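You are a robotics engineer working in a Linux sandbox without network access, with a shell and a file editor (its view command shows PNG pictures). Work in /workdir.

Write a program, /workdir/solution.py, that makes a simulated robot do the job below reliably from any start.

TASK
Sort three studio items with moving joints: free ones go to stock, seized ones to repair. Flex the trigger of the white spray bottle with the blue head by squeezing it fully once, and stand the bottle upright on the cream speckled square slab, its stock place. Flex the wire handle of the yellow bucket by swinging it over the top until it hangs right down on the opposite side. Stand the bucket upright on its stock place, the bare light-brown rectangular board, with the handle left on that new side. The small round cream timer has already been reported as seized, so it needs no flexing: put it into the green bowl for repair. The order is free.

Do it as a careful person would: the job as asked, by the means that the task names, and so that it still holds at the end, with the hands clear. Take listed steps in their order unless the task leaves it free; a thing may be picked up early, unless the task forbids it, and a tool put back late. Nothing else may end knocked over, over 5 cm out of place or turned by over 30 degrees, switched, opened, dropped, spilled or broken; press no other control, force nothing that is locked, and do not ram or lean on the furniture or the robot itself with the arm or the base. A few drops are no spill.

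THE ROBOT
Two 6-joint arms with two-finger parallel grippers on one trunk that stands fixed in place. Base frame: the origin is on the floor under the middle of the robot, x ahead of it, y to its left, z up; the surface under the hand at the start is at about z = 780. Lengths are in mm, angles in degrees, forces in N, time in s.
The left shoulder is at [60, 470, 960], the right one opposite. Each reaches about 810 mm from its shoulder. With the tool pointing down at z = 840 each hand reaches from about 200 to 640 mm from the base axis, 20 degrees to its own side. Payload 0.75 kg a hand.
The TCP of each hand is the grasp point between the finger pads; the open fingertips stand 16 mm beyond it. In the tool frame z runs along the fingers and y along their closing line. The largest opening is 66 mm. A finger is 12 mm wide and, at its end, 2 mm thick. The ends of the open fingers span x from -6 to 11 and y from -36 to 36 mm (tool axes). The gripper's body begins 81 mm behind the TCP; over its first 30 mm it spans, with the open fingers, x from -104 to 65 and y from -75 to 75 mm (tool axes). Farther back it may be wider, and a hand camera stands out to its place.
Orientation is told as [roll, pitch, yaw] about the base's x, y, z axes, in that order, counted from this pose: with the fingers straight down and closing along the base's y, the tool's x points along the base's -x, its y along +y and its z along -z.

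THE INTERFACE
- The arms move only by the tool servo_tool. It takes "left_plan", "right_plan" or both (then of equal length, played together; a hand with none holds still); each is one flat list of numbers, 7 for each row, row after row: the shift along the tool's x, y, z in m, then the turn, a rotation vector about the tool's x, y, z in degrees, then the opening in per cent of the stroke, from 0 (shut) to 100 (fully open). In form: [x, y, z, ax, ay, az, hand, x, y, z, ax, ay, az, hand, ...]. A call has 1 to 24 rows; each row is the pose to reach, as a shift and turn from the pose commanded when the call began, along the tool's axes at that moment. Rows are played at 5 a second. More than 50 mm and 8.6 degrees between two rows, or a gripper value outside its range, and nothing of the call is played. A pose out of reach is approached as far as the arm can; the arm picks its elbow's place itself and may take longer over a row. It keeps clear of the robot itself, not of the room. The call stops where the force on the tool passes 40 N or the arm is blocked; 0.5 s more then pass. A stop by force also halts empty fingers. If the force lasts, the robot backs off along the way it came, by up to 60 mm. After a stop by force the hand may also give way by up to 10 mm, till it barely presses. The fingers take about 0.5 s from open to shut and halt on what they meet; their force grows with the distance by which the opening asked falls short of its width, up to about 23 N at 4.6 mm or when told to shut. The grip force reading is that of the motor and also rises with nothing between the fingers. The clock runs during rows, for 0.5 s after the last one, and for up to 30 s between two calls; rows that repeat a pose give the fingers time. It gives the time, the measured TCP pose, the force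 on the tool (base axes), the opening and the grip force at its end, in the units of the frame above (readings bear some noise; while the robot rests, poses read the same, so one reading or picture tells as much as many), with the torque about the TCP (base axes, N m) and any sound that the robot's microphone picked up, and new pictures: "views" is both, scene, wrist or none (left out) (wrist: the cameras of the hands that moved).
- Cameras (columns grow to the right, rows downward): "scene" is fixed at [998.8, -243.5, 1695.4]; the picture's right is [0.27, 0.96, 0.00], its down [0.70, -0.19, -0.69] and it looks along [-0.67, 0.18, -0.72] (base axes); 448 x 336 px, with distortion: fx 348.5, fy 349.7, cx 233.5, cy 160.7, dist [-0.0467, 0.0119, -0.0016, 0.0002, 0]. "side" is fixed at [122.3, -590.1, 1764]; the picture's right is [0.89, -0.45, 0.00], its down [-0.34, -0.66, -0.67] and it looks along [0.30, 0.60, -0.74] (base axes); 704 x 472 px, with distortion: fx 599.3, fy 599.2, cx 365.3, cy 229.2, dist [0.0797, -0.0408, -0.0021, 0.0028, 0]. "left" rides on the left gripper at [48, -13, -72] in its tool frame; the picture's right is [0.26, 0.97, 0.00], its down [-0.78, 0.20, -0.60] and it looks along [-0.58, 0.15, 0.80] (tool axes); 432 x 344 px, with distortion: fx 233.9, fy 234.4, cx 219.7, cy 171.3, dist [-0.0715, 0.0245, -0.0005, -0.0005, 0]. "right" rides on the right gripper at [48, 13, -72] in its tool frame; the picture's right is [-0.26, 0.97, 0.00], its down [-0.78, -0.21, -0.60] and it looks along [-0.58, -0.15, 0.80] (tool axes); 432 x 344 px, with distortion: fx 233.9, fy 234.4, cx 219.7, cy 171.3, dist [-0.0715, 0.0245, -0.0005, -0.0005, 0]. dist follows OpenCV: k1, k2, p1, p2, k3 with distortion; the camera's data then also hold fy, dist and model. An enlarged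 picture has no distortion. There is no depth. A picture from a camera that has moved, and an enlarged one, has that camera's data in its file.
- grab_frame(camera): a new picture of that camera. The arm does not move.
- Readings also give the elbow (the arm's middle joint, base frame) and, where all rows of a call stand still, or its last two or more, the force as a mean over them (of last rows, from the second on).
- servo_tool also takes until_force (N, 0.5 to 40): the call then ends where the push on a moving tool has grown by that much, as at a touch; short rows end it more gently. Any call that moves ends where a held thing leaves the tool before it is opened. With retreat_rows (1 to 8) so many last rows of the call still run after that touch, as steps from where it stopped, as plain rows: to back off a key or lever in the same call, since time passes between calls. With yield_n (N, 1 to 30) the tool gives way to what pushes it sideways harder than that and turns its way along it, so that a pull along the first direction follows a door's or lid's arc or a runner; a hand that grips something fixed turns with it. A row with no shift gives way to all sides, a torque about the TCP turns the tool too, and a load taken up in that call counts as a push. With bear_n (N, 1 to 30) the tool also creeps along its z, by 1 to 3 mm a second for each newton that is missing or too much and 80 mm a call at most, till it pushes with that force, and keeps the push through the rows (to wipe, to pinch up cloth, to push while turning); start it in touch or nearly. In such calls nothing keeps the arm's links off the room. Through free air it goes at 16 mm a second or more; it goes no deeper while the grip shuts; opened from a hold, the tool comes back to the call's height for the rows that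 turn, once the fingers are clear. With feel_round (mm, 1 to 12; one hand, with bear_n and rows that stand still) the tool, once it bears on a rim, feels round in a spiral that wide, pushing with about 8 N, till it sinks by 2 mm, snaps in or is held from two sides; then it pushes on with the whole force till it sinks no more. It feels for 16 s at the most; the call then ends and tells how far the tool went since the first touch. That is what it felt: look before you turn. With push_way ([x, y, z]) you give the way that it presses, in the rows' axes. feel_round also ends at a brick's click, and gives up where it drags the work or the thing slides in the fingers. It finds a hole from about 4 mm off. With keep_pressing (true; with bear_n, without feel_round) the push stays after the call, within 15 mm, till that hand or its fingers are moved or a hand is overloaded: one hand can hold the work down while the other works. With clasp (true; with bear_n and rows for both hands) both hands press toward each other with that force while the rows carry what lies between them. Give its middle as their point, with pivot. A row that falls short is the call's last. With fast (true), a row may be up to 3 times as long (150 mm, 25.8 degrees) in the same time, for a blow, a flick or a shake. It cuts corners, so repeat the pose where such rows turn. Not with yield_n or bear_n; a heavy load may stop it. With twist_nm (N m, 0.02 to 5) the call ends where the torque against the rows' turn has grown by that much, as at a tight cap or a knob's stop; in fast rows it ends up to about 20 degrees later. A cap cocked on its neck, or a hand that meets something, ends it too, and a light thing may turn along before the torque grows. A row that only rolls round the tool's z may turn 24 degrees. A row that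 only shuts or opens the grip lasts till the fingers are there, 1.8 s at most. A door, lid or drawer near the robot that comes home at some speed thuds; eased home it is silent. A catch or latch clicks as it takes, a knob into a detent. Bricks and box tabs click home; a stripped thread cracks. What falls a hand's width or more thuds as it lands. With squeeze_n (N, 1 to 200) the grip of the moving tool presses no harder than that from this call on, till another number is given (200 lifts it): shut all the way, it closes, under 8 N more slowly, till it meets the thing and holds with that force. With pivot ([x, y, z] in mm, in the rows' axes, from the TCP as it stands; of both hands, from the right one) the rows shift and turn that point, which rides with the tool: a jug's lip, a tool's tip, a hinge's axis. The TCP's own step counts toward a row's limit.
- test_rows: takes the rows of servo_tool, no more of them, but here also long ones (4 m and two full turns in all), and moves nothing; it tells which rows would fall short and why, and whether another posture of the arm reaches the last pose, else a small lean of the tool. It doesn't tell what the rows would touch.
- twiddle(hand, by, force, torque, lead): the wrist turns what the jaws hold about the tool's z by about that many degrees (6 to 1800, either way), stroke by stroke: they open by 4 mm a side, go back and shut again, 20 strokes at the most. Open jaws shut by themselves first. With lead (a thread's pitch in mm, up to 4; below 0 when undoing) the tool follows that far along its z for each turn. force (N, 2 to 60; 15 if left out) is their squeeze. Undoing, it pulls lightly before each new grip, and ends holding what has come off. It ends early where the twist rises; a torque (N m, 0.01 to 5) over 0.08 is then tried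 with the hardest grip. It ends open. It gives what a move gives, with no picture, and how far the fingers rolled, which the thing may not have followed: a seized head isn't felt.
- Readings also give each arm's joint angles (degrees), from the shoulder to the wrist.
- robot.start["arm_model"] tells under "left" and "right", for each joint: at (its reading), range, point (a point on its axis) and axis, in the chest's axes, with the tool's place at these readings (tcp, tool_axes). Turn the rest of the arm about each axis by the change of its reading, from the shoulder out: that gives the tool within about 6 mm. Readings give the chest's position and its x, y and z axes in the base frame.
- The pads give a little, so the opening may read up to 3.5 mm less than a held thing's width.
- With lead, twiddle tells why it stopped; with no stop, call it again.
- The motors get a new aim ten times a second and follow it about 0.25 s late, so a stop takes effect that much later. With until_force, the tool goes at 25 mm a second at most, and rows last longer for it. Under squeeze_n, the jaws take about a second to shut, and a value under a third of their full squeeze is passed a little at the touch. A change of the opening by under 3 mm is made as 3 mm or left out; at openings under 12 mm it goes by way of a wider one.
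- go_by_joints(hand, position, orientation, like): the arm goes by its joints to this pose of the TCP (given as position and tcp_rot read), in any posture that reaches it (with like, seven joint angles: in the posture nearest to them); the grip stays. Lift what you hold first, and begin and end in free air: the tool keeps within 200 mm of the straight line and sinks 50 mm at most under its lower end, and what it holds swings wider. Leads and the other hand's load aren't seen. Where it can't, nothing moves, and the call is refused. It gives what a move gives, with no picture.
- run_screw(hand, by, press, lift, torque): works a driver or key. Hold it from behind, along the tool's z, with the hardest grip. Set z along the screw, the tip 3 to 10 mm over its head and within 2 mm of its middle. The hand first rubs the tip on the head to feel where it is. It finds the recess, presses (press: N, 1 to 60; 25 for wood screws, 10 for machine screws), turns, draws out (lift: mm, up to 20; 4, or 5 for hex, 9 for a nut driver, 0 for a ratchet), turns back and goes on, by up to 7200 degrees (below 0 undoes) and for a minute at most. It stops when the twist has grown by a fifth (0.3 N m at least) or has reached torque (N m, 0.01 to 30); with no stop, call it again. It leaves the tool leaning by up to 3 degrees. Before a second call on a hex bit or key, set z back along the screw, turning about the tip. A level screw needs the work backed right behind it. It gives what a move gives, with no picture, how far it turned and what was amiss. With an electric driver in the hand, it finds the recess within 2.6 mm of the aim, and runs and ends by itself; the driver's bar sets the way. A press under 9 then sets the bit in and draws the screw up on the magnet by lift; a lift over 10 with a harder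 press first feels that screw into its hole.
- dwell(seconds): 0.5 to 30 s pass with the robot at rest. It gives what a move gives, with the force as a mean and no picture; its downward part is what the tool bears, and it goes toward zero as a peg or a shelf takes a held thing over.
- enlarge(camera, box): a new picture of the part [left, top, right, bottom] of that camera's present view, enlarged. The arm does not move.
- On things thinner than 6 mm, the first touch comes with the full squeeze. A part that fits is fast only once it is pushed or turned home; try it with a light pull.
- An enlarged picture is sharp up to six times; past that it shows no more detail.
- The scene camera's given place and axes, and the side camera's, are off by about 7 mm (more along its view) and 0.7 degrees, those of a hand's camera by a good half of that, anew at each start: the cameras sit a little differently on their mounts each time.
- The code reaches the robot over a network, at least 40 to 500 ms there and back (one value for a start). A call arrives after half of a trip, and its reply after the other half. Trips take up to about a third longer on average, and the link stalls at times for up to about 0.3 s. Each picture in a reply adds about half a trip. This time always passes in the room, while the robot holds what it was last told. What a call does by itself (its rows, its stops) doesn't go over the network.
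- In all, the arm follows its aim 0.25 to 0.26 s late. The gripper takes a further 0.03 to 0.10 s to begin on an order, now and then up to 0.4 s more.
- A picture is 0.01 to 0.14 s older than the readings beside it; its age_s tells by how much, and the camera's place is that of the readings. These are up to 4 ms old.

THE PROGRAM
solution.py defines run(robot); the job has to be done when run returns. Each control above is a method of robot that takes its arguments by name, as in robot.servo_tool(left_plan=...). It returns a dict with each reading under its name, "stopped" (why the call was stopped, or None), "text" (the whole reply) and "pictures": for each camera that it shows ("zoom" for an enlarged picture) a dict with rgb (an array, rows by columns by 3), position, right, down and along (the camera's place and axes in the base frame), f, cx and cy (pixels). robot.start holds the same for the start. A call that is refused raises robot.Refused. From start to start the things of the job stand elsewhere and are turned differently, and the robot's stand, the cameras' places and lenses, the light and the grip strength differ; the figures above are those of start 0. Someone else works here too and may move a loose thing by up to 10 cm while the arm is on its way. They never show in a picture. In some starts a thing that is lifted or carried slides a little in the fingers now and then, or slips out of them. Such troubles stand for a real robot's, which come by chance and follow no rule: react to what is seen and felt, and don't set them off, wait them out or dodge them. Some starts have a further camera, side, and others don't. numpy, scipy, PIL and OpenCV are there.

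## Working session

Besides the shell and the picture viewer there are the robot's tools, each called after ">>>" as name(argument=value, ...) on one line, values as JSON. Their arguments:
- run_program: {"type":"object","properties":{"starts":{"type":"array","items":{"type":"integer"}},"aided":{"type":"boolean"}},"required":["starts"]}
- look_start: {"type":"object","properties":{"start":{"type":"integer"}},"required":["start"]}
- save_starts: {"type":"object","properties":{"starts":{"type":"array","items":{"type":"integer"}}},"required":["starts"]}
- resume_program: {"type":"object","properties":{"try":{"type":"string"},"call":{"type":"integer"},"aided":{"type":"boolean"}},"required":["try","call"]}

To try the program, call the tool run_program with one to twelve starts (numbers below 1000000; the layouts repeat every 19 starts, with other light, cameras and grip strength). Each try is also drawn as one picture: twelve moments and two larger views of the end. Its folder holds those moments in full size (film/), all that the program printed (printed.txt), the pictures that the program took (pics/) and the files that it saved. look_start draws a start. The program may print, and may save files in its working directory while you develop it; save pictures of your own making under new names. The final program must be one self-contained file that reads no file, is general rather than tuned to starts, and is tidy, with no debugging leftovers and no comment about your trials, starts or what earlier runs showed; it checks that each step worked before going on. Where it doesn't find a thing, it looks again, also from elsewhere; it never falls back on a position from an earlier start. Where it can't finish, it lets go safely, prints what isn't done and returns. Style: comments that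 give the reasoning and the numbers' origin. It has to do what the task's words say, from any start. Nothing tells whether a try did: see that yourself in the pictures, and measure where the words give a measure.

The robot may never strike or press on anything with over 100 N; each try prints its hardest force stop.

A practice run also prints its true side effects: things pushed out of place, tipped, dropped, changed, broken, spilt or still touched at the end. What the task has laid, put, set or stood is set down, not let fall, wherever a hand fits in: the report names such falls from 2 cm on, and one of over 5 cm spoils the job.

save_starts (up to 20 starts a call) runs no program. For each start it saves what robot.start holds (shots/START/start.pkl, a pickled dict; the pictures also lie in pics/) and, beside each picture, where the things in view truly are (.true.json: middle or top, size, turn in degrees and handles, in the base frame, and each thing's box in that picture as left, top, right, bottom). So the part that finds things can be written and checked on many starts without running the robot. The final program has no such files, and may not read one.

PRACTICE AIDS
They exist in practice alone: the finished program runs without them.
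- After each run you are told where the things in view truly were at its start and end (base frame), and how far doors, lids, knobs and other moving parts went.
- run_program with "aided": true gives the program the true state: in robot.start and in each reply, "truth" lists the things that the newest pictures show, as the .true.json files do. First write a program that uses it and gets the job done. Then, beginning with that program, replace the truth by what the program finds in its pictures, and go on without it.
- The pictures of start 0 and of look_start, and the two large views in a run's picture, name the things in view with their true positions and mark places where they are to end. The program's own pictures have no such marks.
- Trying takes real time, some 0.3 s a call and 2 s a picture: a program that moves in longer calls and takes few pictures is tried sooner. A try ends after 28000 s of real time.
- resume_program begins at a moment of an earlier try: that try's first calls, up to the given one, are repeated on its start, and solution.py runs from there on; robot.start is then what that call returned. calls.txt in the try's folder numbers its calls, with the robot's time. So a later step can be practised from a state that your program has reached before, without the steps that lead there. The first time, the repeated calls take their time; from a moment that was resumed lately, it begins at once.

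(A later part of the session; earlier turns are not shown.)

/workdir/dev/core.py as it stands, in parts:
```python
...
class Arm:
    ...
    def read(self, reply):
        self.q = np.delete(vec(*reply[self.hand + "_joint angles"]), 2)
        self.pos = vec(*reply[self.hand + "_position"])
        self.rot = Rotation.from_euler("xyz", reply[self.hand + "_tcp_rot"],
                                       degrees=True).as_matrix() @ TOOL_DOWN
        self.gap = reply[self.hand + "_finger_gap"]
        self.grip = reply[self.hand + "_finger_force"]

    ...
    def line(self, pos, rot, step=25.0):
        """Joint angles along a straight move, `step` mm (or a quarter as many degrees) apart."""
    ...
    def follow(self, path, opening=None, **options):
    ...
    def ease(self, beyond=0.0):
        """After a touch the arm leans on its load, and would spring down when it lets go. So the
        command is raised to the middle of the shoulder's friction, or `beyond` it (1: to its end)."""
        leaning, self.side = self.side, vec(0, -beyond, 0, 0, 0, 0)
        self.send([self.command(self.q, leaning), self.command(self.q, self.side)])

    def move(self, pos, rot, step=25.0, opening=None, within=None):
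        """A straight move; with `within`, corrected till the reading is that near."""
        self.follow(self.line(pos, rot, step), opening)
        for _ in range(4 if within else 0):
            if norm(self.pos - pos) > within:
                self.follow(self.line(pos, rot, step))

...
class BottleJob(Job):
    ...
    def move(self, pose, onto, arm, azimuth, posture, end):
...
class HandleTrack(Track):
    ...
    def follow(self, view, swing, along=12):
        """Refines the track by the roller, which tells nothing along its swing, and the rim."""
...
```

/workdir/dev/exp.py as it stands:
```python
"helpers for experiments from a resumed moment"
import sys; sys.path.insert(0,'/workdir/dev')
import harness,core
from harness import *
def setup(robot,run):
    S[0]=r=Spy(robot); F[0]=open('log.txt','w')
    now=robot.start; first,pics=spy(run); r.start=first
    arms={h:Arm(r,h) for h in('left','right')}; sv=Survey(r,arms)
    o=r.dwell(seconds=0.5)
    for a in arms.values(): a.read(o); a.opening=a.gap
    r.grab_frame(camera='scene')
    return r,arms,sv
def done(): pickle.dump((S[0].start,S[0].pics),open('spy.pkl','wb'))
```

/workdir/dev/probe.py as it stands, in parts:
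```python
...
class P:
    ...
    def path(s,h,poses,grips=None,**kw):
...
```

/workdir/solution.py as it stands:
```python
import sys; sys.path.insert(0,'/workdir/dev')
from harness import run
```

```bash
cd /workdir/dev; grep -B4 -m2 "set_down" ../runs/077_start362/log.txt | tail -5 | cut -c1-140; cat > x4.py <<'E'
import sys; sys.path.insert(0,'/workdir/dev')
from exp import *
RUN,HAND,NAME='077_start362','right','water sprayer'
def run(robot):
    r,arms,sv=setup(robot,RUN); a=arms[HAND]; a.opening=0; a.side=vec(0,-1,0,0,0,0)
    def T():
        t={t['name']:t for t in r.grab_frame(camera='scene')['truth']}[NAME]; return '%d/%d'%(t['centre'][2],t.get('tilt',0))
    p,R=a.pos,a.rot; print('start',p,T())
    for step in(4,6):
        a.follow(a.line(a.pos-8*UP,R,6)); out=['first %.1f'%(p[2]-a.pos[2])]; still=0
        for i in range(12):
            z=a.pos[2]; a.follow(a.line(a.pos-step*UP,a.rot,6)); out.append('%.1f(%s)'%(z-a.pos[2],T()))
            still=still+1 if z-a.pos[2]<.4*step else 0
            if still>=3: break
        print(step,' '.join(out),'F',r.last[HAND+'_wrist_force'],a.pos)
        a.ease(); print('  eased',a.pos,T()); a.ease(1.0); print('  eased',a.pos,T())
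        a.move(p,R,8,within=2); a.move(p,R,8,within=2)
    for n in(1,3):
        a.follow(a.line(a.pos-8*UP,R,6)); out=[]
        for i in range(2):
            o=r.servo_tool(**{HAND+'_plan':[0,0,0,0,0,0,0]*15},bear_n=n,push_way=[float(v) for v in -a.rot[2]],views='none'); a.read(o); out.append('%s %s F %s'%(a.pos,T(),o[HAND+'_wrist_force']))
        print('bear',n,*out); print(o['text'][:0])
        a.side=vec(0,1,0,0,0,0); a.ease(); print('  eased',a.pos,T())
        a.move(p,R,8,within=2); a.move(p,R,8,within=2)
E
cp x4.py ../solution.py
```

```text
132 135s   grip [ 0.6 -1.8 -0.3] [-0.  -0.7 -0.7]
134 135s confirm board True
136 138s STOP stopped in row 3 (right hand): the force on the tool changed by as much as was asked; the commanded pose now l
137 140s STOP stopped in row 3 (right hand): the force on the tool changed by as much as was asked; the commanded pose now l
138 140s set_down level 926.0 p [446.7 -71.2 942.9] q [ 65.  36.  98.  76. -68. -41.] gap 27.6 grip 26.7
```

>>> resume_program(try="077_start362", call=134, aided=true)

```text
start 362: the program ran to its end; ended at 196 s after 67 calls; force stops 0; side effects: mister is still touched; picture: runs/078_start362/film.png
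truly, at the start (base frame, mm): kitchen timer middle [324.0, 93.0, 797.0], turned -142.0 degrees; scrap bowl middle [335.0, 275.0, 806.0], turned -120.0 degrees; reclaim bucket handle middle [347.0, -390.0, 1018.0], turned to 93.0 degrees (shut 93.0, open -93.0); trigger of the water sprayer middle [570.0, -58.0, 939.0], turned to -0.0 degrees (shut 0.0, open 22.0); water sprayer middle [570.0, -87.0, 882.0], turned -90.0 degrees; kiln shelf middle [540.0, 174.0, 785.0], turned -171.0 degrees; reclaim bucket middle [480.0, -390.0, 912.0], turned -90.0 degrees; spare board middle [400.0, -130.0, 783.0], turned -90.0 degrees
truly, at the end (base frame, mm): kitchen timer middle [340.0, 275.0, 804.0], turned -118.0 degrees; scrap bowl middle [336.0, 274.0, 806.0], turned -120.0 degrees; reclaim bucket handle middle [347.0, -390.0, 1018.0], turned to 93.0 degrees (shut 93.0, open -93.0); trigger of the water sprayer middle [442.0, -29.0, 965.0], turned to -0.0 degrees (shut 0.0, open 22.0); water sprayer middle [439.0, -59.0, 909.0], turned -91.0 degrees; kiln shelf middle [540.0, 174.0, 785.0], turned -171.0 degrees; reclaim bucket middle [480.0, -390.0, 912.0], turned -90.0 degrees; spare board middle [400.0, -130.0, 783.0], turned -90.0 degrees; dial middle [340.0, 275.0, 835.0], turned to 0.0 degrees (shut 0.0, open 355.0); sgraffito tool middle [773.0, 24.0, 794.0], turned -80.0 degrees; clay slab middle [778.0, -146.0, 796.0], turned -90.0 degrees; paper pattern middle [720.0, 140.0, 781.0], its own corners [[591.0, 177.0, 780.0], [668.0, 19.0, 780.0], [839.0, 102.0, 786.0], [777.0, 230.0, 787.0]], 100% lying open; ware board middle [777.0, -158.0, 783.0], turned -90.0 degrees; pencil middle [772.0, 51.0, 784.0], turned -33.0 degrees; slip brush middle [752.0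, -342.0, 841.0], turned -56.0 degrees
truly, parts that move: reclaim bucket handle turns from 93 (shut) to -93 (open) degrees: 93 at the start, 93 to 93 on the way, 93 at the end; trigger of the water sprayer turns from 0 (shut) to 22 (open) degrees: -0 at the start, -0 to 22 on the way, -0 at the end; dial turns from 0 (shut) to 355 (open) degrees: 0 at the start, 0 to 0 on the way, 0 at the end
start [446.4 -72.4 945.4] 909/1
4 first 2.1 2.6(904/2) 4.1(900/2) 4.9(895/2) 4.3(890/2) 0.1(890/2) 0.5(890/2) 0.2(890/1) F [-2.9, -7.8, 9.5] [445.8 -73.4 926.6]
  eased [446.2 -73.8 926.6] 890/1
  eased [446.4 -73.8 926.5] 890/1
6 first 1.5 5.8(901/2) 6.0(895/1) 5.2(890/1) 0.4(890/1) 0.5(889/1) 0.6(889/0) F [-2.2, -6.1, 13.3] [446.9 -71.1 925.4]
  eased [446.9 -71.  925.4] 889/0
  eased [447.1 -70.9 925.3] 889/0
bear 1 [446.  -72.1 930. ] 893/1 F [-4.4, -9.2, 3.5] [446.4 -71.6 926.2] 889/1 F [-5.7, -12.0, 3.9]

  eased [446.5 -71.5 926.2] 889/1
bear 3 [445.9 -72.4 925.9] 889/1 F [-4.1, -9.2, 6.8] [446.  -72.2 925.9] 889/1 F [-4.7, -6.9, 6.7]

  eased [446.  -72.2 925.9] 889/1
```

```bash
cd /workdir; ls; ls dev dev/parts; cat dev/parts/70_job.py; cat solution.py
```

```text
dev
pics
runs
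shots
solution.py
start0
dev:
__pycache__
allstarts.py
brief.py
build.sh
cam.py
col.py
col2.py
core.py
core_v1.py
dv.py
e1.py
e2.py
e3.py
e_depth.py
e_exit.py
e_rel.py
ed.py
exp.py
fallback_v1.py
fallback_v2.py
harness.py
joint.py
kin.py
lab.py
lda.py
m.png
m1.png
m2.png
m_bucket.py
m_fing.py
m_fing2.py
m_timer.py
meas.py
mk_seq.py
mont.py
p_bucket.py
parts
probe.py
seqs.pkl
stub.py
summ.py
sysid.py
t_back.py
t_board.py
t_clip.py
t_clip2.py
t_cream.py
t_eye.py
t_eye2.py
t_eye3.py
t_first.py
t_first2.py
t_fol.py
t_g.py
t_hang.py
t_hold.py
t_hold2.py
t_jump.py
t_look.py
t_neg.py
t_p.py
t_plan.py
t_play.py
t_reach.py
t_reach2.py
t_rel.py
t_rep.py
t_rib.py
t_rimcov.py
t_roll.py
t_sd.py
t_sd2.py
t_search.py
t_seq.py
t_surv.py
t_tint.py
t_x.py
t_zoom.py
v_board.py
v_fing.py
v_maps.py
v_raw.py
x1.py
x2.py
x3.py
x4.py

dev/parts:
00_head.py
10_geom.py
20_shapes.py
30_vision.py
40_track.py
50_arm.py
60_survey.py
70_job.py
72_timer.py
74_bottle.py
76_bucket.py
90_run.py
# ----------------------------------------------------------------------------------------
# What the three jobs share. A station is a tool pose (point, axes) in a thing's own frame.
# ----------------------------------------------------------------------------------------

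# Degrees kept free at each joint's stop when planning. The widest leaves 30 mm of reach for
# the errors of cameras and readings; narrower ones are taken only if nothing else will do.
SPARES = (12, 7, 3)
# A load may stand this much sooner than expected: it may have slid, and the readings err.
# Any more could be the bowl's rim, which is 44 mm over its floor.
LEEWAY = 37.0


def placed_at(pose, stations):
    frame = rot_z(pose[3])
    return [(pose[:3] + frame @ point, frame @ rot) for point, rot in stations]


def between(a, b, count=6):
    """Poses (x, y, z, yaw) of a thing along a straight carry."""
    return np.linspace(a, np.r_[b[:3], a[3] + wrap(b[3] - a[3])], count)


class Job:
    """Base of the three jobs: attempt() does what is left to do, or raises Trouble."""

    def __init__(self, arms, survey):
        self.arms, self.survey = arms, survey
        self.arm = None  # the arm that is at work
        self.origin = None  # the pose at which it picked up what it holds

    def arms_by_distance(self, pose):
        return sorted(self.arms.values(), key=lambda arm: norm(pose[:3] - SHOULDER[arm.hand]))

    def set_out(self, arm, posture, opening=STROKE):
        if self.arm is not arm:
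            self.go_home()
        self.arm = arm
        arm.travel(posture, self.survey.obstacles(), opening)

    def watch(self, track, name, reach, held=None):
        if not track.update(self.arm.look(held), reach):
            raise Trouble(f"the {name} is no longer where it was")

    def pick_out(self, name, shape, pose, kind=Track):
        """The first look at a thing; returns its track. The errors of fixed camera and hand can
        add up to 60 mm and put it behind a finger, so if need be the hand looks again from where
        it shows over the fingertips. If it has truly been moved, the plan no longer holds."""
        arm = self.arm
        for _ in range(2):
            track = kind(shape, pose)
            seen = track.update(arm.look(), 80)
            if (not seen or norm(track.pos - pose[:3]) > 30) and not self.survey.confirm(name):
                break
            if seen:
                return track
            arm.move(arm.pos - arm.rot @ (30, 0, 30), arm.rot)
        raise Trouble(f"the {name} is not where it was seen")

    def close_in(self, track, name, stations, within, held=None):
        """Goes from station to station, looking again at each. At the last it stays until a
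        new picture finds the tool `within` mm of its aim, so the thing is at rest, too."""
        for station in stations[:-1]:
            self.arm.move(*track.to_hand(*station), within=4)
            self.watch(track, name, 18, held)
        for _ in range(4):
            self.arm.move(*track.to_hand(*stations[-1]), step=12, within=within)
            self.watch(track, name, 12, held)
            off = norm(track.to_hand(*stations[-1])[0] - self.arm.pos)
            if off < 1.3 * within:
                return
        if off > 3 * within:
            raise Trouble(f"the hand does not settle at the {name}")

    def pick_up(self, name, width, height):
        """Shuts the fingers on something `width` wide (the pads give by up to 3.5 mm)."""
        arm = self.arm
        arm.fingers(0)
        if not width - 5 < arm.gap < width + 3:
            raise Trouble(f"the fingers missed the {name}")
        self.origin = (arm.pos, arm.rot, arm.gap, height)
        self.carry(arm.pos + height * UP, arm.rot, step=8)

    def holds(self):
        return self.origin is not None and abs(self.arm.gap - self.origin[2]) < min(6, self.origin[2] / 2)

    def carry(self, pos, rot, step=14):
        self.arm.move(pos, rot, step, within=3)
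        if not self.holds():
            raise Trouble("the load has slipped out")

    def set_down(self, level):
        """Lowers the load till it is felt to stand, which should be with the TCP at `level`.
        The arm gives about 3 mm for each newton, so the command must go well below that."""
        arm = self.arm
        # The first centimetre goes unfelt: the joints' friction changes sides there.
        arm.follow(arm.line(arm.pos - max(8, arm.pos[2] - level - LEEWAY - 5) * UP, arm.rot, 6))
        height = np.inf
        for _ in range(3):  # friction, or the edge of a leaning foot, stops it only once
            arm.play(arm.line(np.r_[arm.pos[:2], level - 40], arm.rot, 3), until_force=6)
            if height - arm.pos[2] < 3:
                break
            height = arm.pos[2]
        arm.ease()
        if arm.pos[2] > level + LEEWAY:
            raise Trouble("the load came to rest too high")

    def let_go(self, opening):
        self.origin = None
        self.arm.fingers(opening)
        if self.arm.gap < opening - 5:
            self.arm.fingers(opening)

    def withdraw(self):
        """Draws the fingers straight back, as far as the arm can, and goes home."""
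        arm = self.arm
        for back in (90, 60, 30):
            if inverse(arm.hand, arm.pos - back * arm.rot[:, 2], arm.rot):
                arm.move(arm.pos - back * arm.rot[:, 2], arm.rot, step=14)
                break
        self.go_home()

    def go_home(self):
        if self.arm is not None:
            self.arm.travel(self.arm.home, self.survey.obstacles())
        self.arm = None

    def recover(self):
        """Puts back what is still held and clears the hand away."""
        arm = self.arm
        if arm is None:
            return
        try:
            if self.holds():
                pos, rot, _, height = self.origin
                self.carry(np.r_[arm.pos[:2], max(arm.pos[2], pos[2] + height)], arm.rot)
                self.carry(np.r_[pos[:2], arm.pos[2]], rot)
                self.set_down(pos[2])
        except Trouble as trouble:
            print(trouble)
        self.let_go(min(STROKE, arm.gap + 14))
        self.withdraw()


import sys; sys.path.insert(0,'/workdir/dev')
from exp import *
RUN,HAND,NAME='077_start362','right','water sprayer'
def run(robot):
    r,arms,sv=setup(robot,RUN); a=arms[HAND]; a.opening=0; a.side=vec(0,-1,0,0,0,0)
    def T():
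        t={t['name']:t for t in r.grab_frame(camera='scene')['truth']}[NAME]; return '%d/%d'%(t['centre'][2],t.get('tilt',0))
    p,R=a.pos,a.rot; print('start',p,T())
    for step in(4,6):
        a.follow(a.line(a.pos-8*UP,R,6)); out=['first %.1f'%(p[2]-a.pos[2])]; still=0
        for i in range(12):
            z=a.pos[2]; a.follow(a.line(a.pos-step*UP,a.rot,6)); out.append('%.1f(%s)'%(z-a.pos[2],T()))
            still=still+1 if z-a.pos[2]<.4*step else 0
            if still>=3: break
        print(step,' '.join(out),'F',r.last[HAND+'_wrist_force'],a.pos)
        a.ease(); print('  eased',a.pos,T()); a.ease(1.0); print('  eased',a.pos,T())
        a.move(p,R,8,within=2); a.move(p,R,8,within=2)
    for n in(1,3):
        a.follow(a.line(a.pos-8*UP,R,6)); out=[]
        for i in range(2):
            o=r.servo_tool(**{HAND+'_plan':[0,0,0,0,0,0,0]*15},bear_n=n,push_way=[float(v) for v in -a.rot[2]],views='none'); a.read(o); out.append('%s %s F %s'%(a.pos,T(),o[HAND+'_wrist_force']))
        print('bear',n,*out); print(o['text'][:0])
        a.side=vec(0,1,0,0,0,0); a.ease(); print('  eased',a.pos,T())
        a.move(p,R,8,within=2); a.move(p,R,8,within=2)
```

```bash
cd /workdir; cat dev/parts/50_arm.py; cat dev/parts/00_head.py
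```

```text
# ----------------------------------------------------------------------------------------
# The arms
# ----------------------------------------------------------------------------------------

STROKE = 66.0


class Trouble(Exception):
    """A step did not work out; the job is looked at afresh."""


# Points that stand for the open gripper (tool frame): fingertips, finger roots and body.
GRIPPER = np.array([(4, y, 16) for y in (-36, 36)]
                   + list(itertools.product((-24, 24), (-63, 63), (-50,)))
                   + list(itertools.product((-104, -20, 65), (-75, 0, 75), (-81, -140))), float)
LINK_RADIUS = 45.0


def room_around(points, obstacles):
    """The least distance from points to upright cylinders (x, y, radius, top)."""
    x, y, radius, top = np.reshape(obstacles, (-1, 4)).T[:, :, None]
    beside = np.hypot(points[:, 0] - x, points[:, 1] - y) - radius
    return float(np.maximum(beside, points[:, 2] - top).min(initial=1000.0))


def clearance(hand, path, obstacles):
    """The least distance of gripper and forearm from the obstacles and the table."""
    obstacles = [*obstacles, (0, 0, 1e4, TABLE_Z)]
    frames = [forward(hand, q) for q in path]
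    gripper = np.concatenate([GRIPPER @ rot.T + pos for pos, rot, _, _ in frames])
    forearm = np.concatenate([np.linspace(elbow, wrist, 6) for _, _, elbow, wrist in frames])
    return min(room_around(gripper, obstacles), room_around(forearm, obstacles) - LINK_RADIUS)


def joint_path(hand, postures):
    """Steps of 30 mm and 7 degrees at most from each posture to the next."""
    path = []
    for a, b in zip(postures, postures[1:]):
        frames = [forward(hand, q) for q in np.linspace(a, b, 11)]
        way = sum(max(norm(f[0] - g[0]), 4.3 * norm(rotvec_of(f[1] @ g[1].T)))
                  for f, g in zip(frames, frames[1:]))
        path += list(np.linspace(a, b, int(max(way / 30, np.abs(b - a).max() / 7)) + 2)[1:])
    return path


def postures_for(hand, poses, spare, obstacles):
    """Joint angles for a run of poses, all with the wrist the same way round, or None if
    one is out of reach or within a centimetre of an obstacle."""
    options = []
    for pose in poses:
        options.append(inverse(hand, *pose, spare))
        if not options[-1]:
            return None
    for first in sorted(options[0], key=lambda q: abs(q[3])):
        path = [first]
        for found in options[1:]:
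            path += [q for q in found if np.abs(q - path[-1]).max() < 60][:1]
        if len(path) == len(poses) and clearance(hand, path, obstacles) > 10:
            return path
    return None


class Arm:
    """One arm. Its joints are soft: each rests short of its command by a sag and by its
    friction, on the side it last moved to. Moves are given as joint angles to be read, and
    are sent with that lag added."""

    def __init__(self, robot, hand):
        self.robot, self.hand = robot, hand
        self.read(robot.start)
        self.home = self.q
        self.side = np.zeros(6)
        self.opening = STROKE
        self.eye = Eye(robot.start["pictures"][hand], self.pos, self.rot, self.gap)

    def read(self, reply):
        self.q = np.delete(vec(*reply[self.hand + "_joint angles"]), 2)
        self.pos = vec(*reply[self.hand + "_position"])
        self.rot = Rotation.from_euler("xyz", reply[self.hand + "_tcp_rot"],
                                       degrees=True).as_matrix() @ TOOL_DOWN
        self.gap = reply[self.hand + "_finger_gap"]
        self.grip = reply[self.hand + "_finger_force"]

    def command(self, q, side):
        """The pose to command for the joints to come to rest at q. The shoulder's sag and
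        friction grow with the hand's lever (fitted to free moves); the friction is taken a
        sixth too low, so that a joint never overshoots."""
        pos, _, _, wrist = forward(self.hand, q)
        lever = norm(((pos + wrist) / 2 - SHOULDER[self.hand])[:2]) / 1000
        sag = vec(0, 0.4 - 3.6 * lever, 0, 0, 0, 0)
        friction = vec(0.1, 1.85 * lever, 0.32, 0.1, 0.18, 0.12)
        return forward(self.hand, q + sag + side * friction)[:2]

    def joints_for(self, pos, rot, near=None):
        """At the end of the arm's reach the fingers may point outward by up to 8 degrees
        more than asked; each degree brings the wrist about 3 mm nearer."""
        near = self.q if near is None else near
        away = np.cross(rot[:, 2], pos - SHOULDER[self.hand])
        for tip in np.arange(0, 8.1, 0.5):
            found = inverse(self.hand, pos, turn(tip * away / norm(away)) @ rot, spare=2)
            if found:
                return min(found, key=lambda q: np.abs(q - near).sum())
        raise Trouble(f"the {self.hand} hand can't reach {np.round(pos)}")

    def line(self, pos, rot, step=25.0):
        """Joint angles along a straight move, `step` mm (or a quarter as many degrees) apart."""
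        spin = rotvec_of(rot @ self.rot.T)
        count = int(max(norm(pos - self.pos), 4 * norm(spin)) / step) + 1
        path = [self.q]
        for share in np.arange(1, count + 1) / count:
            path.append(self.joints_for(self.pos + share * (pos - self.pos),
                                        turn(share * spin) @ self.rot, path[-1]))
        return path[1:]

    def with_shoulder_at(self, angle, q):
        """Nearly the posture q, with the TCP kept in place by the other joints."""
        pos = forward(self.hand, q)[0]
        jac = np.array([forward(self.hand, q + 0.1 * step)[0] - pos for step in np.eye(6)]).T / 0.1
        others = jac * (1, 0, 1, 1, 1, 1)
        change = -others.T @ np.linalg.solve(others @ others.T + 0.3 * np.eye(3), jac[:, 1])
        change[1] = 1.0
        return q + change * (angle - q[1])

    def play(self, path, opening=None, **options):
        """Runs through the joint angles in `path`. Returns why it was stopped, or None."""
        self.opening = self.opening if opening is None else opening
        poses, anchor = [self.command(self.q, self.side)], self.q
        for q in path:
            # Turning the shoulder back puts the tool 5 mm off: not worth it for a smaller step.
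            if -0.45 < (q[1] - anchor[1]) * self.side[1] < 0:
                q = self.with_shoulder_at(anchor[1], q)
            moving = np.abs(q - anchor) > 0.07
            side = np.where(moving, np.sign(q - anchor), self.side)
            if side[1] != self.side[1]:  # take up the shoulder's play before the rest sets off
                poses.append(self.command(anchor, side))
            poses.append(self.command(q, side))
            self.side, anchor = side, np.where(moving, q, anchor)
        return self.send(poses, **options)

    def send(self, poses, **options):
        """Sends the command from the first of `poses` through the others, in rows that the
        robot accepts. The last row is repeated, to give the joints time."""
        steps = [poses[0]]
        for (a, rot_a), (b, rot_b) in zip(poses, poses[1:] + poses[-1:]):
            spin = rotvec_of(rot_b @ rot_a.T)
            count = int(max(norm(b - a) / 45, norm(spin) / 8)) + 1
            steps += [(a + k / count * (b - a), turn(k / count * spin) @ rot_a)
                      for k in range(1, count + 1)]
        while len(steps) > 1:
            (origin, axes), rows = steps[0], []
            for pos, rot in steps[1:25]:
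                rows += [*(pos - origin) @ axes / 1000, *rotvec_of(axes.T @ rot),
                         100 * self.opening / STROKE]
            reply = self.robot.servo_tool(**{self.hand + "_plan": [float(v) for v in rows]},
                                          views="none", **options)
            self.read(reply)
            if reply["stopped"]:
                self.side = vec(0, 1, 0, 0, 0, 0)  # the command is reset, and the shoulder sags
                return reply["stopped"]
            steps = steps[24:]
        return None

    def follow(self, path, opening=None, **options):
        stopped = self.play(path, opening, **options)
        if stopped and "force" in stopped and self.q[2] < 45:
            # With the elbow nearly straight its friction alone can read as 40 N, so once more.
            nearest = np.argmin(np.abs(path - self.q).sum(1))
            stopped = self.play(path[nearest:], opening, **options)
        if stopped:
            raise Trouble(f"the {self.hand} arm was stopped: {stopped}")

    def ease(self, beyond=0.0):
        """After a touch the arm leans on its load, and would spring down when it lets go. So the
        command is raised to the middle of the shoulder's friction, or `beyond` it (1: to its end)."""
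        leaning, self.side = self.side, vec(0, -beyond, 0, 0, 0, 0)
        self.send([self.command(self.q, leaning), self.command(self.q, self.side)])

    def move(self, pos, rot, step=25.0, opening=None, within=None):
        """A straight move; with `within`, corrected till the reading is that near."""
        self.follow(self.line(pos, rot, step), opening)
        for _ in range(4 if within else 0):
            if norm(self.pos - pos) > within:
                self.follow(self.line(pos, rot, step))

    def fingers(self, opening, squeeze=200):
        self.follow([self.q] * 4, opening, squeeze_n=squeeze)

    def look(self, held=None):
        """`held`: shape, axes and origin (tool frame) of a thing that blocks the view."""
        pic = self.robot.grab_frame(camera=self.hand)["pictures"][self.hand]
        return self.eye.view(pic, self.gap, held)

    def travel(self, goal, obstacles, opening=None):
        """Goes by the joints to the posture `goal`: directly if that keeps clear, else by way
        of the home posture's raised shoulder and elbow, where the hand passes over everything."""
        for _ in range(4):  # in passing the straight wrist, the arm may turn it the other way round
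            raised = [np.r_[q[0], self.home[1:3], q[3:]] for q in (self.q, goal)]
            paths = [joint_path(self.hand, [self.q, *via, goal])
                     for via in ([], raised[:1], raised[1:], raised)]
            enough = min(50, clearance(self.hand, [self.q, goal], obstacles) - 5)
            self.follow(max(paths, key=lambda p: min(enough, clearance(self.hand, p, obstacles))), opening)
            if np.abs(self.q - goal).max() < 20:
                return
        raise Trouble(f"the {self.hand} arm took another posture")


"""Sorts three studio items: the seized timer goes into the bowl, the spray bottle is squeezed
once and stood on the slab, and the bucket is stood on the board with its handle swung over.

The fixed cameras tell roughly where things are. The hands truly lie up to 40 mm and 6 degrees
from their readings, so every grip is guided by the hand's own camera, look by look. Each step
is checked by the fingers' gap or by a picture; if it fails, the hand puts back what it holds,
clears away, and the job is taken up again from what the cameras then show.
"""
```

```bash
cd /workdir; cat dev/parts/72_timer.py dev/parts/74_bottle.py
```

```text
# ----------------------------------------------------------------------------------------
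# The timer: taken from above by its body, below the seized dial
# ----------------------------------------------------------------------------------------

TIMER_GRIP = 36.0  # TCP over its foot: the fingertips then close 20 mm above that
OVER_BOWL = TIMER_GRIP + BOWL_HEIGHT + 36  # clears the rim even if it slides to the fingertips


def from_above(*points):
    return [(vec(*point), aim(0, 90)) for point in points]


class TimerJob(Job):
    title = "timer into the bowl"
    # The camera looks ahead of the fingers, so the first looks are taken from behind.
    approach = from_above((-70, 0, 220), (-30, 0, 145), (0, 0, 105), (0, 0, 86))
    entry = from_above((0, 0, 66), (0, 0, TIMER_GRIP))
    delivery = from_above((12, 0, OVER_BOWL), (0, 0, OVER_BOWL - 10), (0, 0, TIMER_GRIP + BOWL_FLOOR))

    def heading_at(self, arm, name, stations, obstacles, spare):
        """The thing's pose with a turn that suits the gripper, and the first posture."""
        place = self.survey.place(name)
        for twist in (0, 25, -25, 50, -50, 80, -80):
            pose = np.r_[place[:3], heading(place[:3] - SHOULDER[arm.hand]) + twist]
            path = postures_for(arm.hand, placed_at(pose, stations), spare, obstacles)
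            if path:
                return pose, path[0]
        return None

    def plan(self):
        for spare, arm in itertools.product(SPARES, self.arms_by_distance(self.survey.place("timer"))):
            pick = self.heading_at(arm, "timer", self.approach + self.entry,
                                   self.survey.obstacles(but="timer"), spare)
            drop = self.heading_at(arm, "bowl", self.delivery[:2], self.survey.obstacles(), spare)
            if pick and drop:
                return arm, *pick, drop[0]
        raise Trouble("no arm reaches both timer and bowl")

    def attempt(self):
        self.survey.confirm("bowl")
        self.survey.find("timer")
        if norm(self.survey.way("timer", "bowl")) < BOWL_RADIUS - TIMER_RADIUS:
            return
        arm, timer, posture, bowl = self.plan()
        self.set_out(arm, posture)
        track = self.pick_out("timer", TIMER, timer)
        # The timer is only 4 mm narrower than the open fingers.
        self.close_in(track, "timer", self.approach[1:], 1.0)
        arm.move(*track.to_hand(*self.entry[0]), step=8, within=1.2)
        self.watch(track, "timer", 8)
        arm.move(*track.to_hand(*self.entry[1]), step=8)
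        self.pick_up("timer", 2 * TIMER_RADIUS, OVER_BOWL - TIMER_GRIP)
        goal = self.deliver(track, bowl[3])
        self.let_go(STROKE)
        self.check(goal)
        self.withdraw()

    def deliver(self, timer, yaw):
        held = (TIMER, TOOL_DOWN, vec(0, 0, TIMER_GRIP))
        for _ in range(3):
            bowl = Track(BOWL, np.r_[timer.pos + self.survey.way("timer", "bowl"), yaw])
            bowl.x[4:] = timer.x[4:]
            self.carry(*bowl.to_hand(*self.delivery[0]))
            seen = bowl.update(self.arm.look(held), 36)
            if seen:
                self.carry(*bowl.to_hand(*self.delivery[1]))
            # The timer hides most of the bowl now; failing a last look, the fixed cameras vouch.
            if (seen and bowl.update(self.arm.look(held), 12)) or (self.survey.confirm("bowl") and seen):
                self.carry(*bowl.to_hand(*self.delivery[1]))
                self.set_down(bowl.to_hand(*self.delivery[2])[0][2])
                return bowl
        raise Trouble("the hand camera does not find the bowl")

    def check(self, bowl):
        self.arm.move(*bowl.to_hand(*from_above((0, 0, OVER_BOWL))[0]), step=12)
        self.arm.move(*bowl.to_hand(*self.approach[0]))
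        timer = Track(TIMER, bowl.x[:4] + (0, 0, BOWL_FLOOR, 0))
        timer.x[4:] = bowl.x[4:]
        view = self.arm.look()
        if not (bowl.update(view, 30) and timer.update(view, 30)
                and norm((timer.pos - bowl.pos)[:2]) < BOWL_RADIUS - TIMER_RADIUS):
            raise Trouble("the timer is not seen in the bowl")
        self.survey.seen.pop("timer")


# ----------------------------------------------------------------------------------------
# The spray bottle: squeezed from the side where it stands, then carried by its neck
# ----------------------------------------------------------------------------------------

NECK_HEIGHT, NECK_WIDTH, NECK_OPENING = 146.0, 30.0, 44.0
# From the collar's back to the trigger is 64 mm at rest and about 52 mm at its stop.
SQUEEZED_GAP = (46.0, 55.0)
SQUEEZE_X = 16.2  # midway between the two
# Of its foot over the table. That clears the slab; and should it slip, the table catches it
# before its head comes down on the sloping fingers, 30 mm under it, which would tip it.
BOTTLE_LIFT = 26.0
# The slab's far side lies on a sheet of paper, and springs under a landing foot. So the bottle
# is stood this much nearer the robot than the middle, which leaves it 28 mm to the edge.
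SLAB_NEARER = 28.0


def from_side(azimuth, x, steps):
    """Stations for (distance of the fingertips from the point x, height) pairs. The slight
    dip keeps the wrist up; the camera is underneath and sees head and trigger from below."""
    rot = aim(azimuth, 6)
    return [(vec(x, 0, z) - (16 + away) * rot[:, 2] * (1, 1, 0), rot) for away, z in steps]


def squeeze_stations(azimuth, height=163.5):
    """One finger passes behind the collar, the other before the trigger: high up, where they
    have 4 mm of play. Then they sink, to press the trigger with a longer lever; under 161 mm
    its slanting end would wedge the bottle fast between the open fingers."""
    entry = [(110, 178), (60, 174), (30, 173), (16, 172.5), (7, 172.5), (-10, 170.5)]
    return from_side(azimuth, 14.7, entry) + from_side(azimuth, SQUEEZE_X, [(-10, height)])


def neck_stations(azimuth):
    return from_side(azimuth, 0, [(110, 165), (60, 152), (24, NECK_HEIGHT), (-12, NECK_HEIGHT)])


def grip_in(view, eye, station):
    """The station at which the fingers hold the bottle that they took at `station`, for it may
    slide down and tip about their closing line; None if it isn't made out."""
    point, rot = station

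    def placed(x):
        axes = eye.rot.T @ turn(x[3:]) @ rot.T
        return axes, eye.rot.T @ (x[:3] - eye.pos) - axes @ point

    found, moves = [], np.mgrid[-8:35:1.0, -1:2, -12:13:1.5].reshape(3, -1).T
    for tilt in range(-12, 25, 4):
        score = sweep(view, HELD_BOTTLE, *placed(vec(0, 0, 0, 0, tilt, 0)), moves @ eye.rot, 1.5)
        x, _, support = fit(view, HELD_BOTTLE, placed, np.r_[moves[np.argmax(score)], 0, tilt, 0],
                            np.zeros(6), np.diag([15, 2, 8, 6, 12, 3]) ** 2, 3)
        found.append((score.max() + support, x))
    quality, x = max(found, key=lambda item: item[0])
    rot = rot @ turn([0, *x[4:]]).T  # its turn about its own axis doesn't matter
    return (point - rot @ x[:3], rot) if quality > 0.7 else None


class BottleJob(Job):
    title = "spray bottle flexed and on the slab"
    flexed, squeezes = False, 0

    def squeeze_plan(self, pose):
        obstacles = self.survey.obstacles(but="bottle")
        for spare, arm, azimuth in itertools.product(SPARES[:2], self.arms_by_distance(pose),
                                                     (-88, 88, -82, 82, -94, 94)):
            path = postures_for(arm.hand, placed_at(pose, squeeze_stations(azimuth)), spare, obstacles)
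            if path:
                return arm, azimuth, path[0]
        return None

    def carry_plans(self, pose, goal):
        """Ways to take the bottle by its neck, from any side but the trigger's, to a point."""
        obstacles = self.survey.obstacles(but="bottle")
        if room_around(np.linspace(pose[:3], goal, 12), obstacles) < 45:
            return
        for spare, arm, azimuth in itertools.product(SPARES[:2], self.arms_by_distance(goal),
                                                     (-88, 88, -100, 100, -65, 65, -35, 35, 0)):
            stations = neck_stations(azimuth)
            pick = placed_at(pose, stations)
            if not postures_for(arm.hand, pick, spare, obstacles):
                continue
            for twist in (0, 20, -20, 40, -40, 60, -60):
                end = np.r_[goal, pose[3] + twist]
                way = [placed_at(p, stations)[-1] for p in between(pose, end)]
                path = postures_for(arm.hand, pick + way + placed_at(end, stations[::-1]), spare, obstacles)
                if path:
                    yield arm, azimuth, path[0], end

    def relay_plan(self, pose, will_do):
        """A carry to a place on the bare board from where the next step can be done."""
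        self.survey.confirm("board")
        board = self.survey.place("board")
        for x, y in ((40, 60), (0, 0), (-40, 60), (40, -60), (-40, -60)):
            spot = board[:3] + rot_z(wrap(2 * board[3]) / 2) @ (x, y, BOARD_TOP)
            for plan in itertools.islice(self.carry_plans(pose, spot), 12):
                if will_do(plan[-1]):
                    return plan
        raise Trouble("no arm can get at the bottle")

    def attempt(self):
        for _ in range(5):
            self.survey.confirm("slab")
            slab = self.survey.place("slab")
            spot = slab[:3] + rot_z(heading(slab)) @ (-SLAB_NEARER, 0, SLAB_TOP)
            pose = self.survey.find("bottle")
            if norm(self.survey.way("bottle", "slab")) < 90:
                pose = self.survey.find("bottle", SLAB_TOP)
            # Its foot is 34 mm in radius, and the slab reaches 90 mm from its middle.
            if self.flexed and abs(self.survey.way("bottle", "slab") @ rot_z(slab[3])).max() < 50:
                return
            if not self.flexed:
                plan = self.squeeze_plan(pose)
                if plan:
                    self.squeeze(pose, *plan)
                else:
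                    self.move(pose, "board", *self.relay_plan(pose, self.squeeze_plan))
            else:
                def to_slab(start):
                    return next(self.carry_plans(start, spot), None)
                plan = to_slab(pose)
                if plan:
                    self.move(pose, "slab", *plan)
                else:
                    self.move(pose, "board", *self.relay_plan(pose, to_slab))
            self.withdraw()
        raise Trouble("the bottle is not on the slab")

    def squeeze(self, pose, arm, azimuth, posture):
        stations = squeeze_stations(azimuth, 163.5 - 2.5 * min(self.squeezes, 2))
        self.set_out(arm, posture)
        track = self.pick_out("bottle", BOTTLE, pose)
        self.close_in(track, "bottle", stations[1:-2], 1.0)
        for station in stations[-2:]:
            arm.move(*track.to_hand(*station), step=4, within=1.5)
        # The trigger's spring yields 0.3 mm for each newton; at its stop only the pads give,
        # by a tenth of a millimetre at most.
        self.squeezes += 1
        arm.fingers(0, squeeze=15)
        gap, force = arm.gap, arm.grip
        arm.fingers(0)
        self.flexed = (SQUEEZED_GAP[0] < arm.gap < SQUEEZED_GAP[1]
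                       and gap - arm.gap < max(1.0, 0.2 * (arm.grip - force)))
        self.let_go(STROKE)
        self.back_out(track, azimuth, stations[-1])
        if not self.flexed:
            raise Trouble("the trigger did not go to its stop")

    def back_out(self, track, azimuth, squeezed_at):
        """The release has centred the bottle between the fingers, wherever they have given way
        to. They rise till the trigger has play, but stay 6 mm clear of the head. A touch of
        0.2 N would drag the bottle over, so if it follows them, they take it back and try
        again a little to one side."""
        arm, stood = self.arm, track.x.copy()
        stood[:2] += (arm.pos - track.to_hand(*squeezed_at)[0])[:2]
        for aside, height in ((0.5, 168.5), (-2, 167), (3, 167), (-5, 167), (6, 167)):
            places = []
            for station in from_side(azimuth, SQUEEZE_X + aside, [(-10, height), (14, height)]):
                track.x = stood
                arm.move(*track.to_hand(*station), step=4, within=1.5)
                track.cov = track.cov + np.diag([3, 3, 2, 3, 0, 0, 0]) ** 2
                seen = track.update(arm.look(), 24)
                places.append(track.pos)
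            if seen and norm(places[1] - places[0]) < 13:
                return
        raise Trouble("the bottle clings to the fingers")

    def move(self, pose, onto, arm, azimuth, posture, end):
        stations = neck_stations(azimuth)
        self.set_out(arm, posture, NECK_OPENING)
        track = self.pick_out("bottle", BOTTLE, pose)
        self.close_in(track, "bottle", stations[1:-1], 2.0)
        arm.move(*track.to_hand(*stations[-1]), step=8, within=2)
        start, lift = track.x[:4].copy(), BOTTLE_LIFT - (pose[2] - TABLE_Z)
        self.pick_up("bottle", NECK_WIDTH, lift)
        track.x[2] += lift
        grip = self.keep_upright(track, start, stations[-1], stations[-1])
        beside = (end[:3] - self.survey.place(onto)[:3]) * (1, 1, 0)
        for _ in range(3):  # the goal may be moved while the bottle is on its way
            goal = start + np.r_[self.survey.way("bottle", onto) + beside + lift * UP, end[3] - pose[3]]
            for stop in between(track.x[:4], goal, int(norm((goal - track.x[:4])[:2]) / 90) + 2)[1:]:
                track.x[:4] = stop
                self.carry(*track.to_hand(*grip))
                grip = self.keep_upright(track, start, stations[-1], grip)
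            if self.survey.confirm(onto):
                break
        self.set_down(track.to_hand(*grip)[0][2] - lift + end[2] - pose[2])
        arm.ease(beyond=1.0)  # pressed down, it leans back by a degree or two, and would rock
        self.let_go(NECK_OPENING)
        self.survey.seen["bottle"] = {"hand": end}

    def keep_upright(self, track, start, station, grip):
        """If the bottle has shifted in the fingers (by more than a picture errs), the hand brings
        it back upright and to its height. Returns the grip as it then is."""
        arm = self.arm
        for _ in range(3):
            seen = grip_in(arm.look(), arm.eye, station)
            if seen is None or (norm(seen[0] - grip[0]) < 5 and norm(rotvec_of(seen[1] @ grip[1].T)) < 3):
                break
            grip = seen
            self.origin = (*track.to_hand(*grip, start), arm.gap, self.origin[3])
            self.carry(*track.to_hand(*grip), step=6)
        return grip
```

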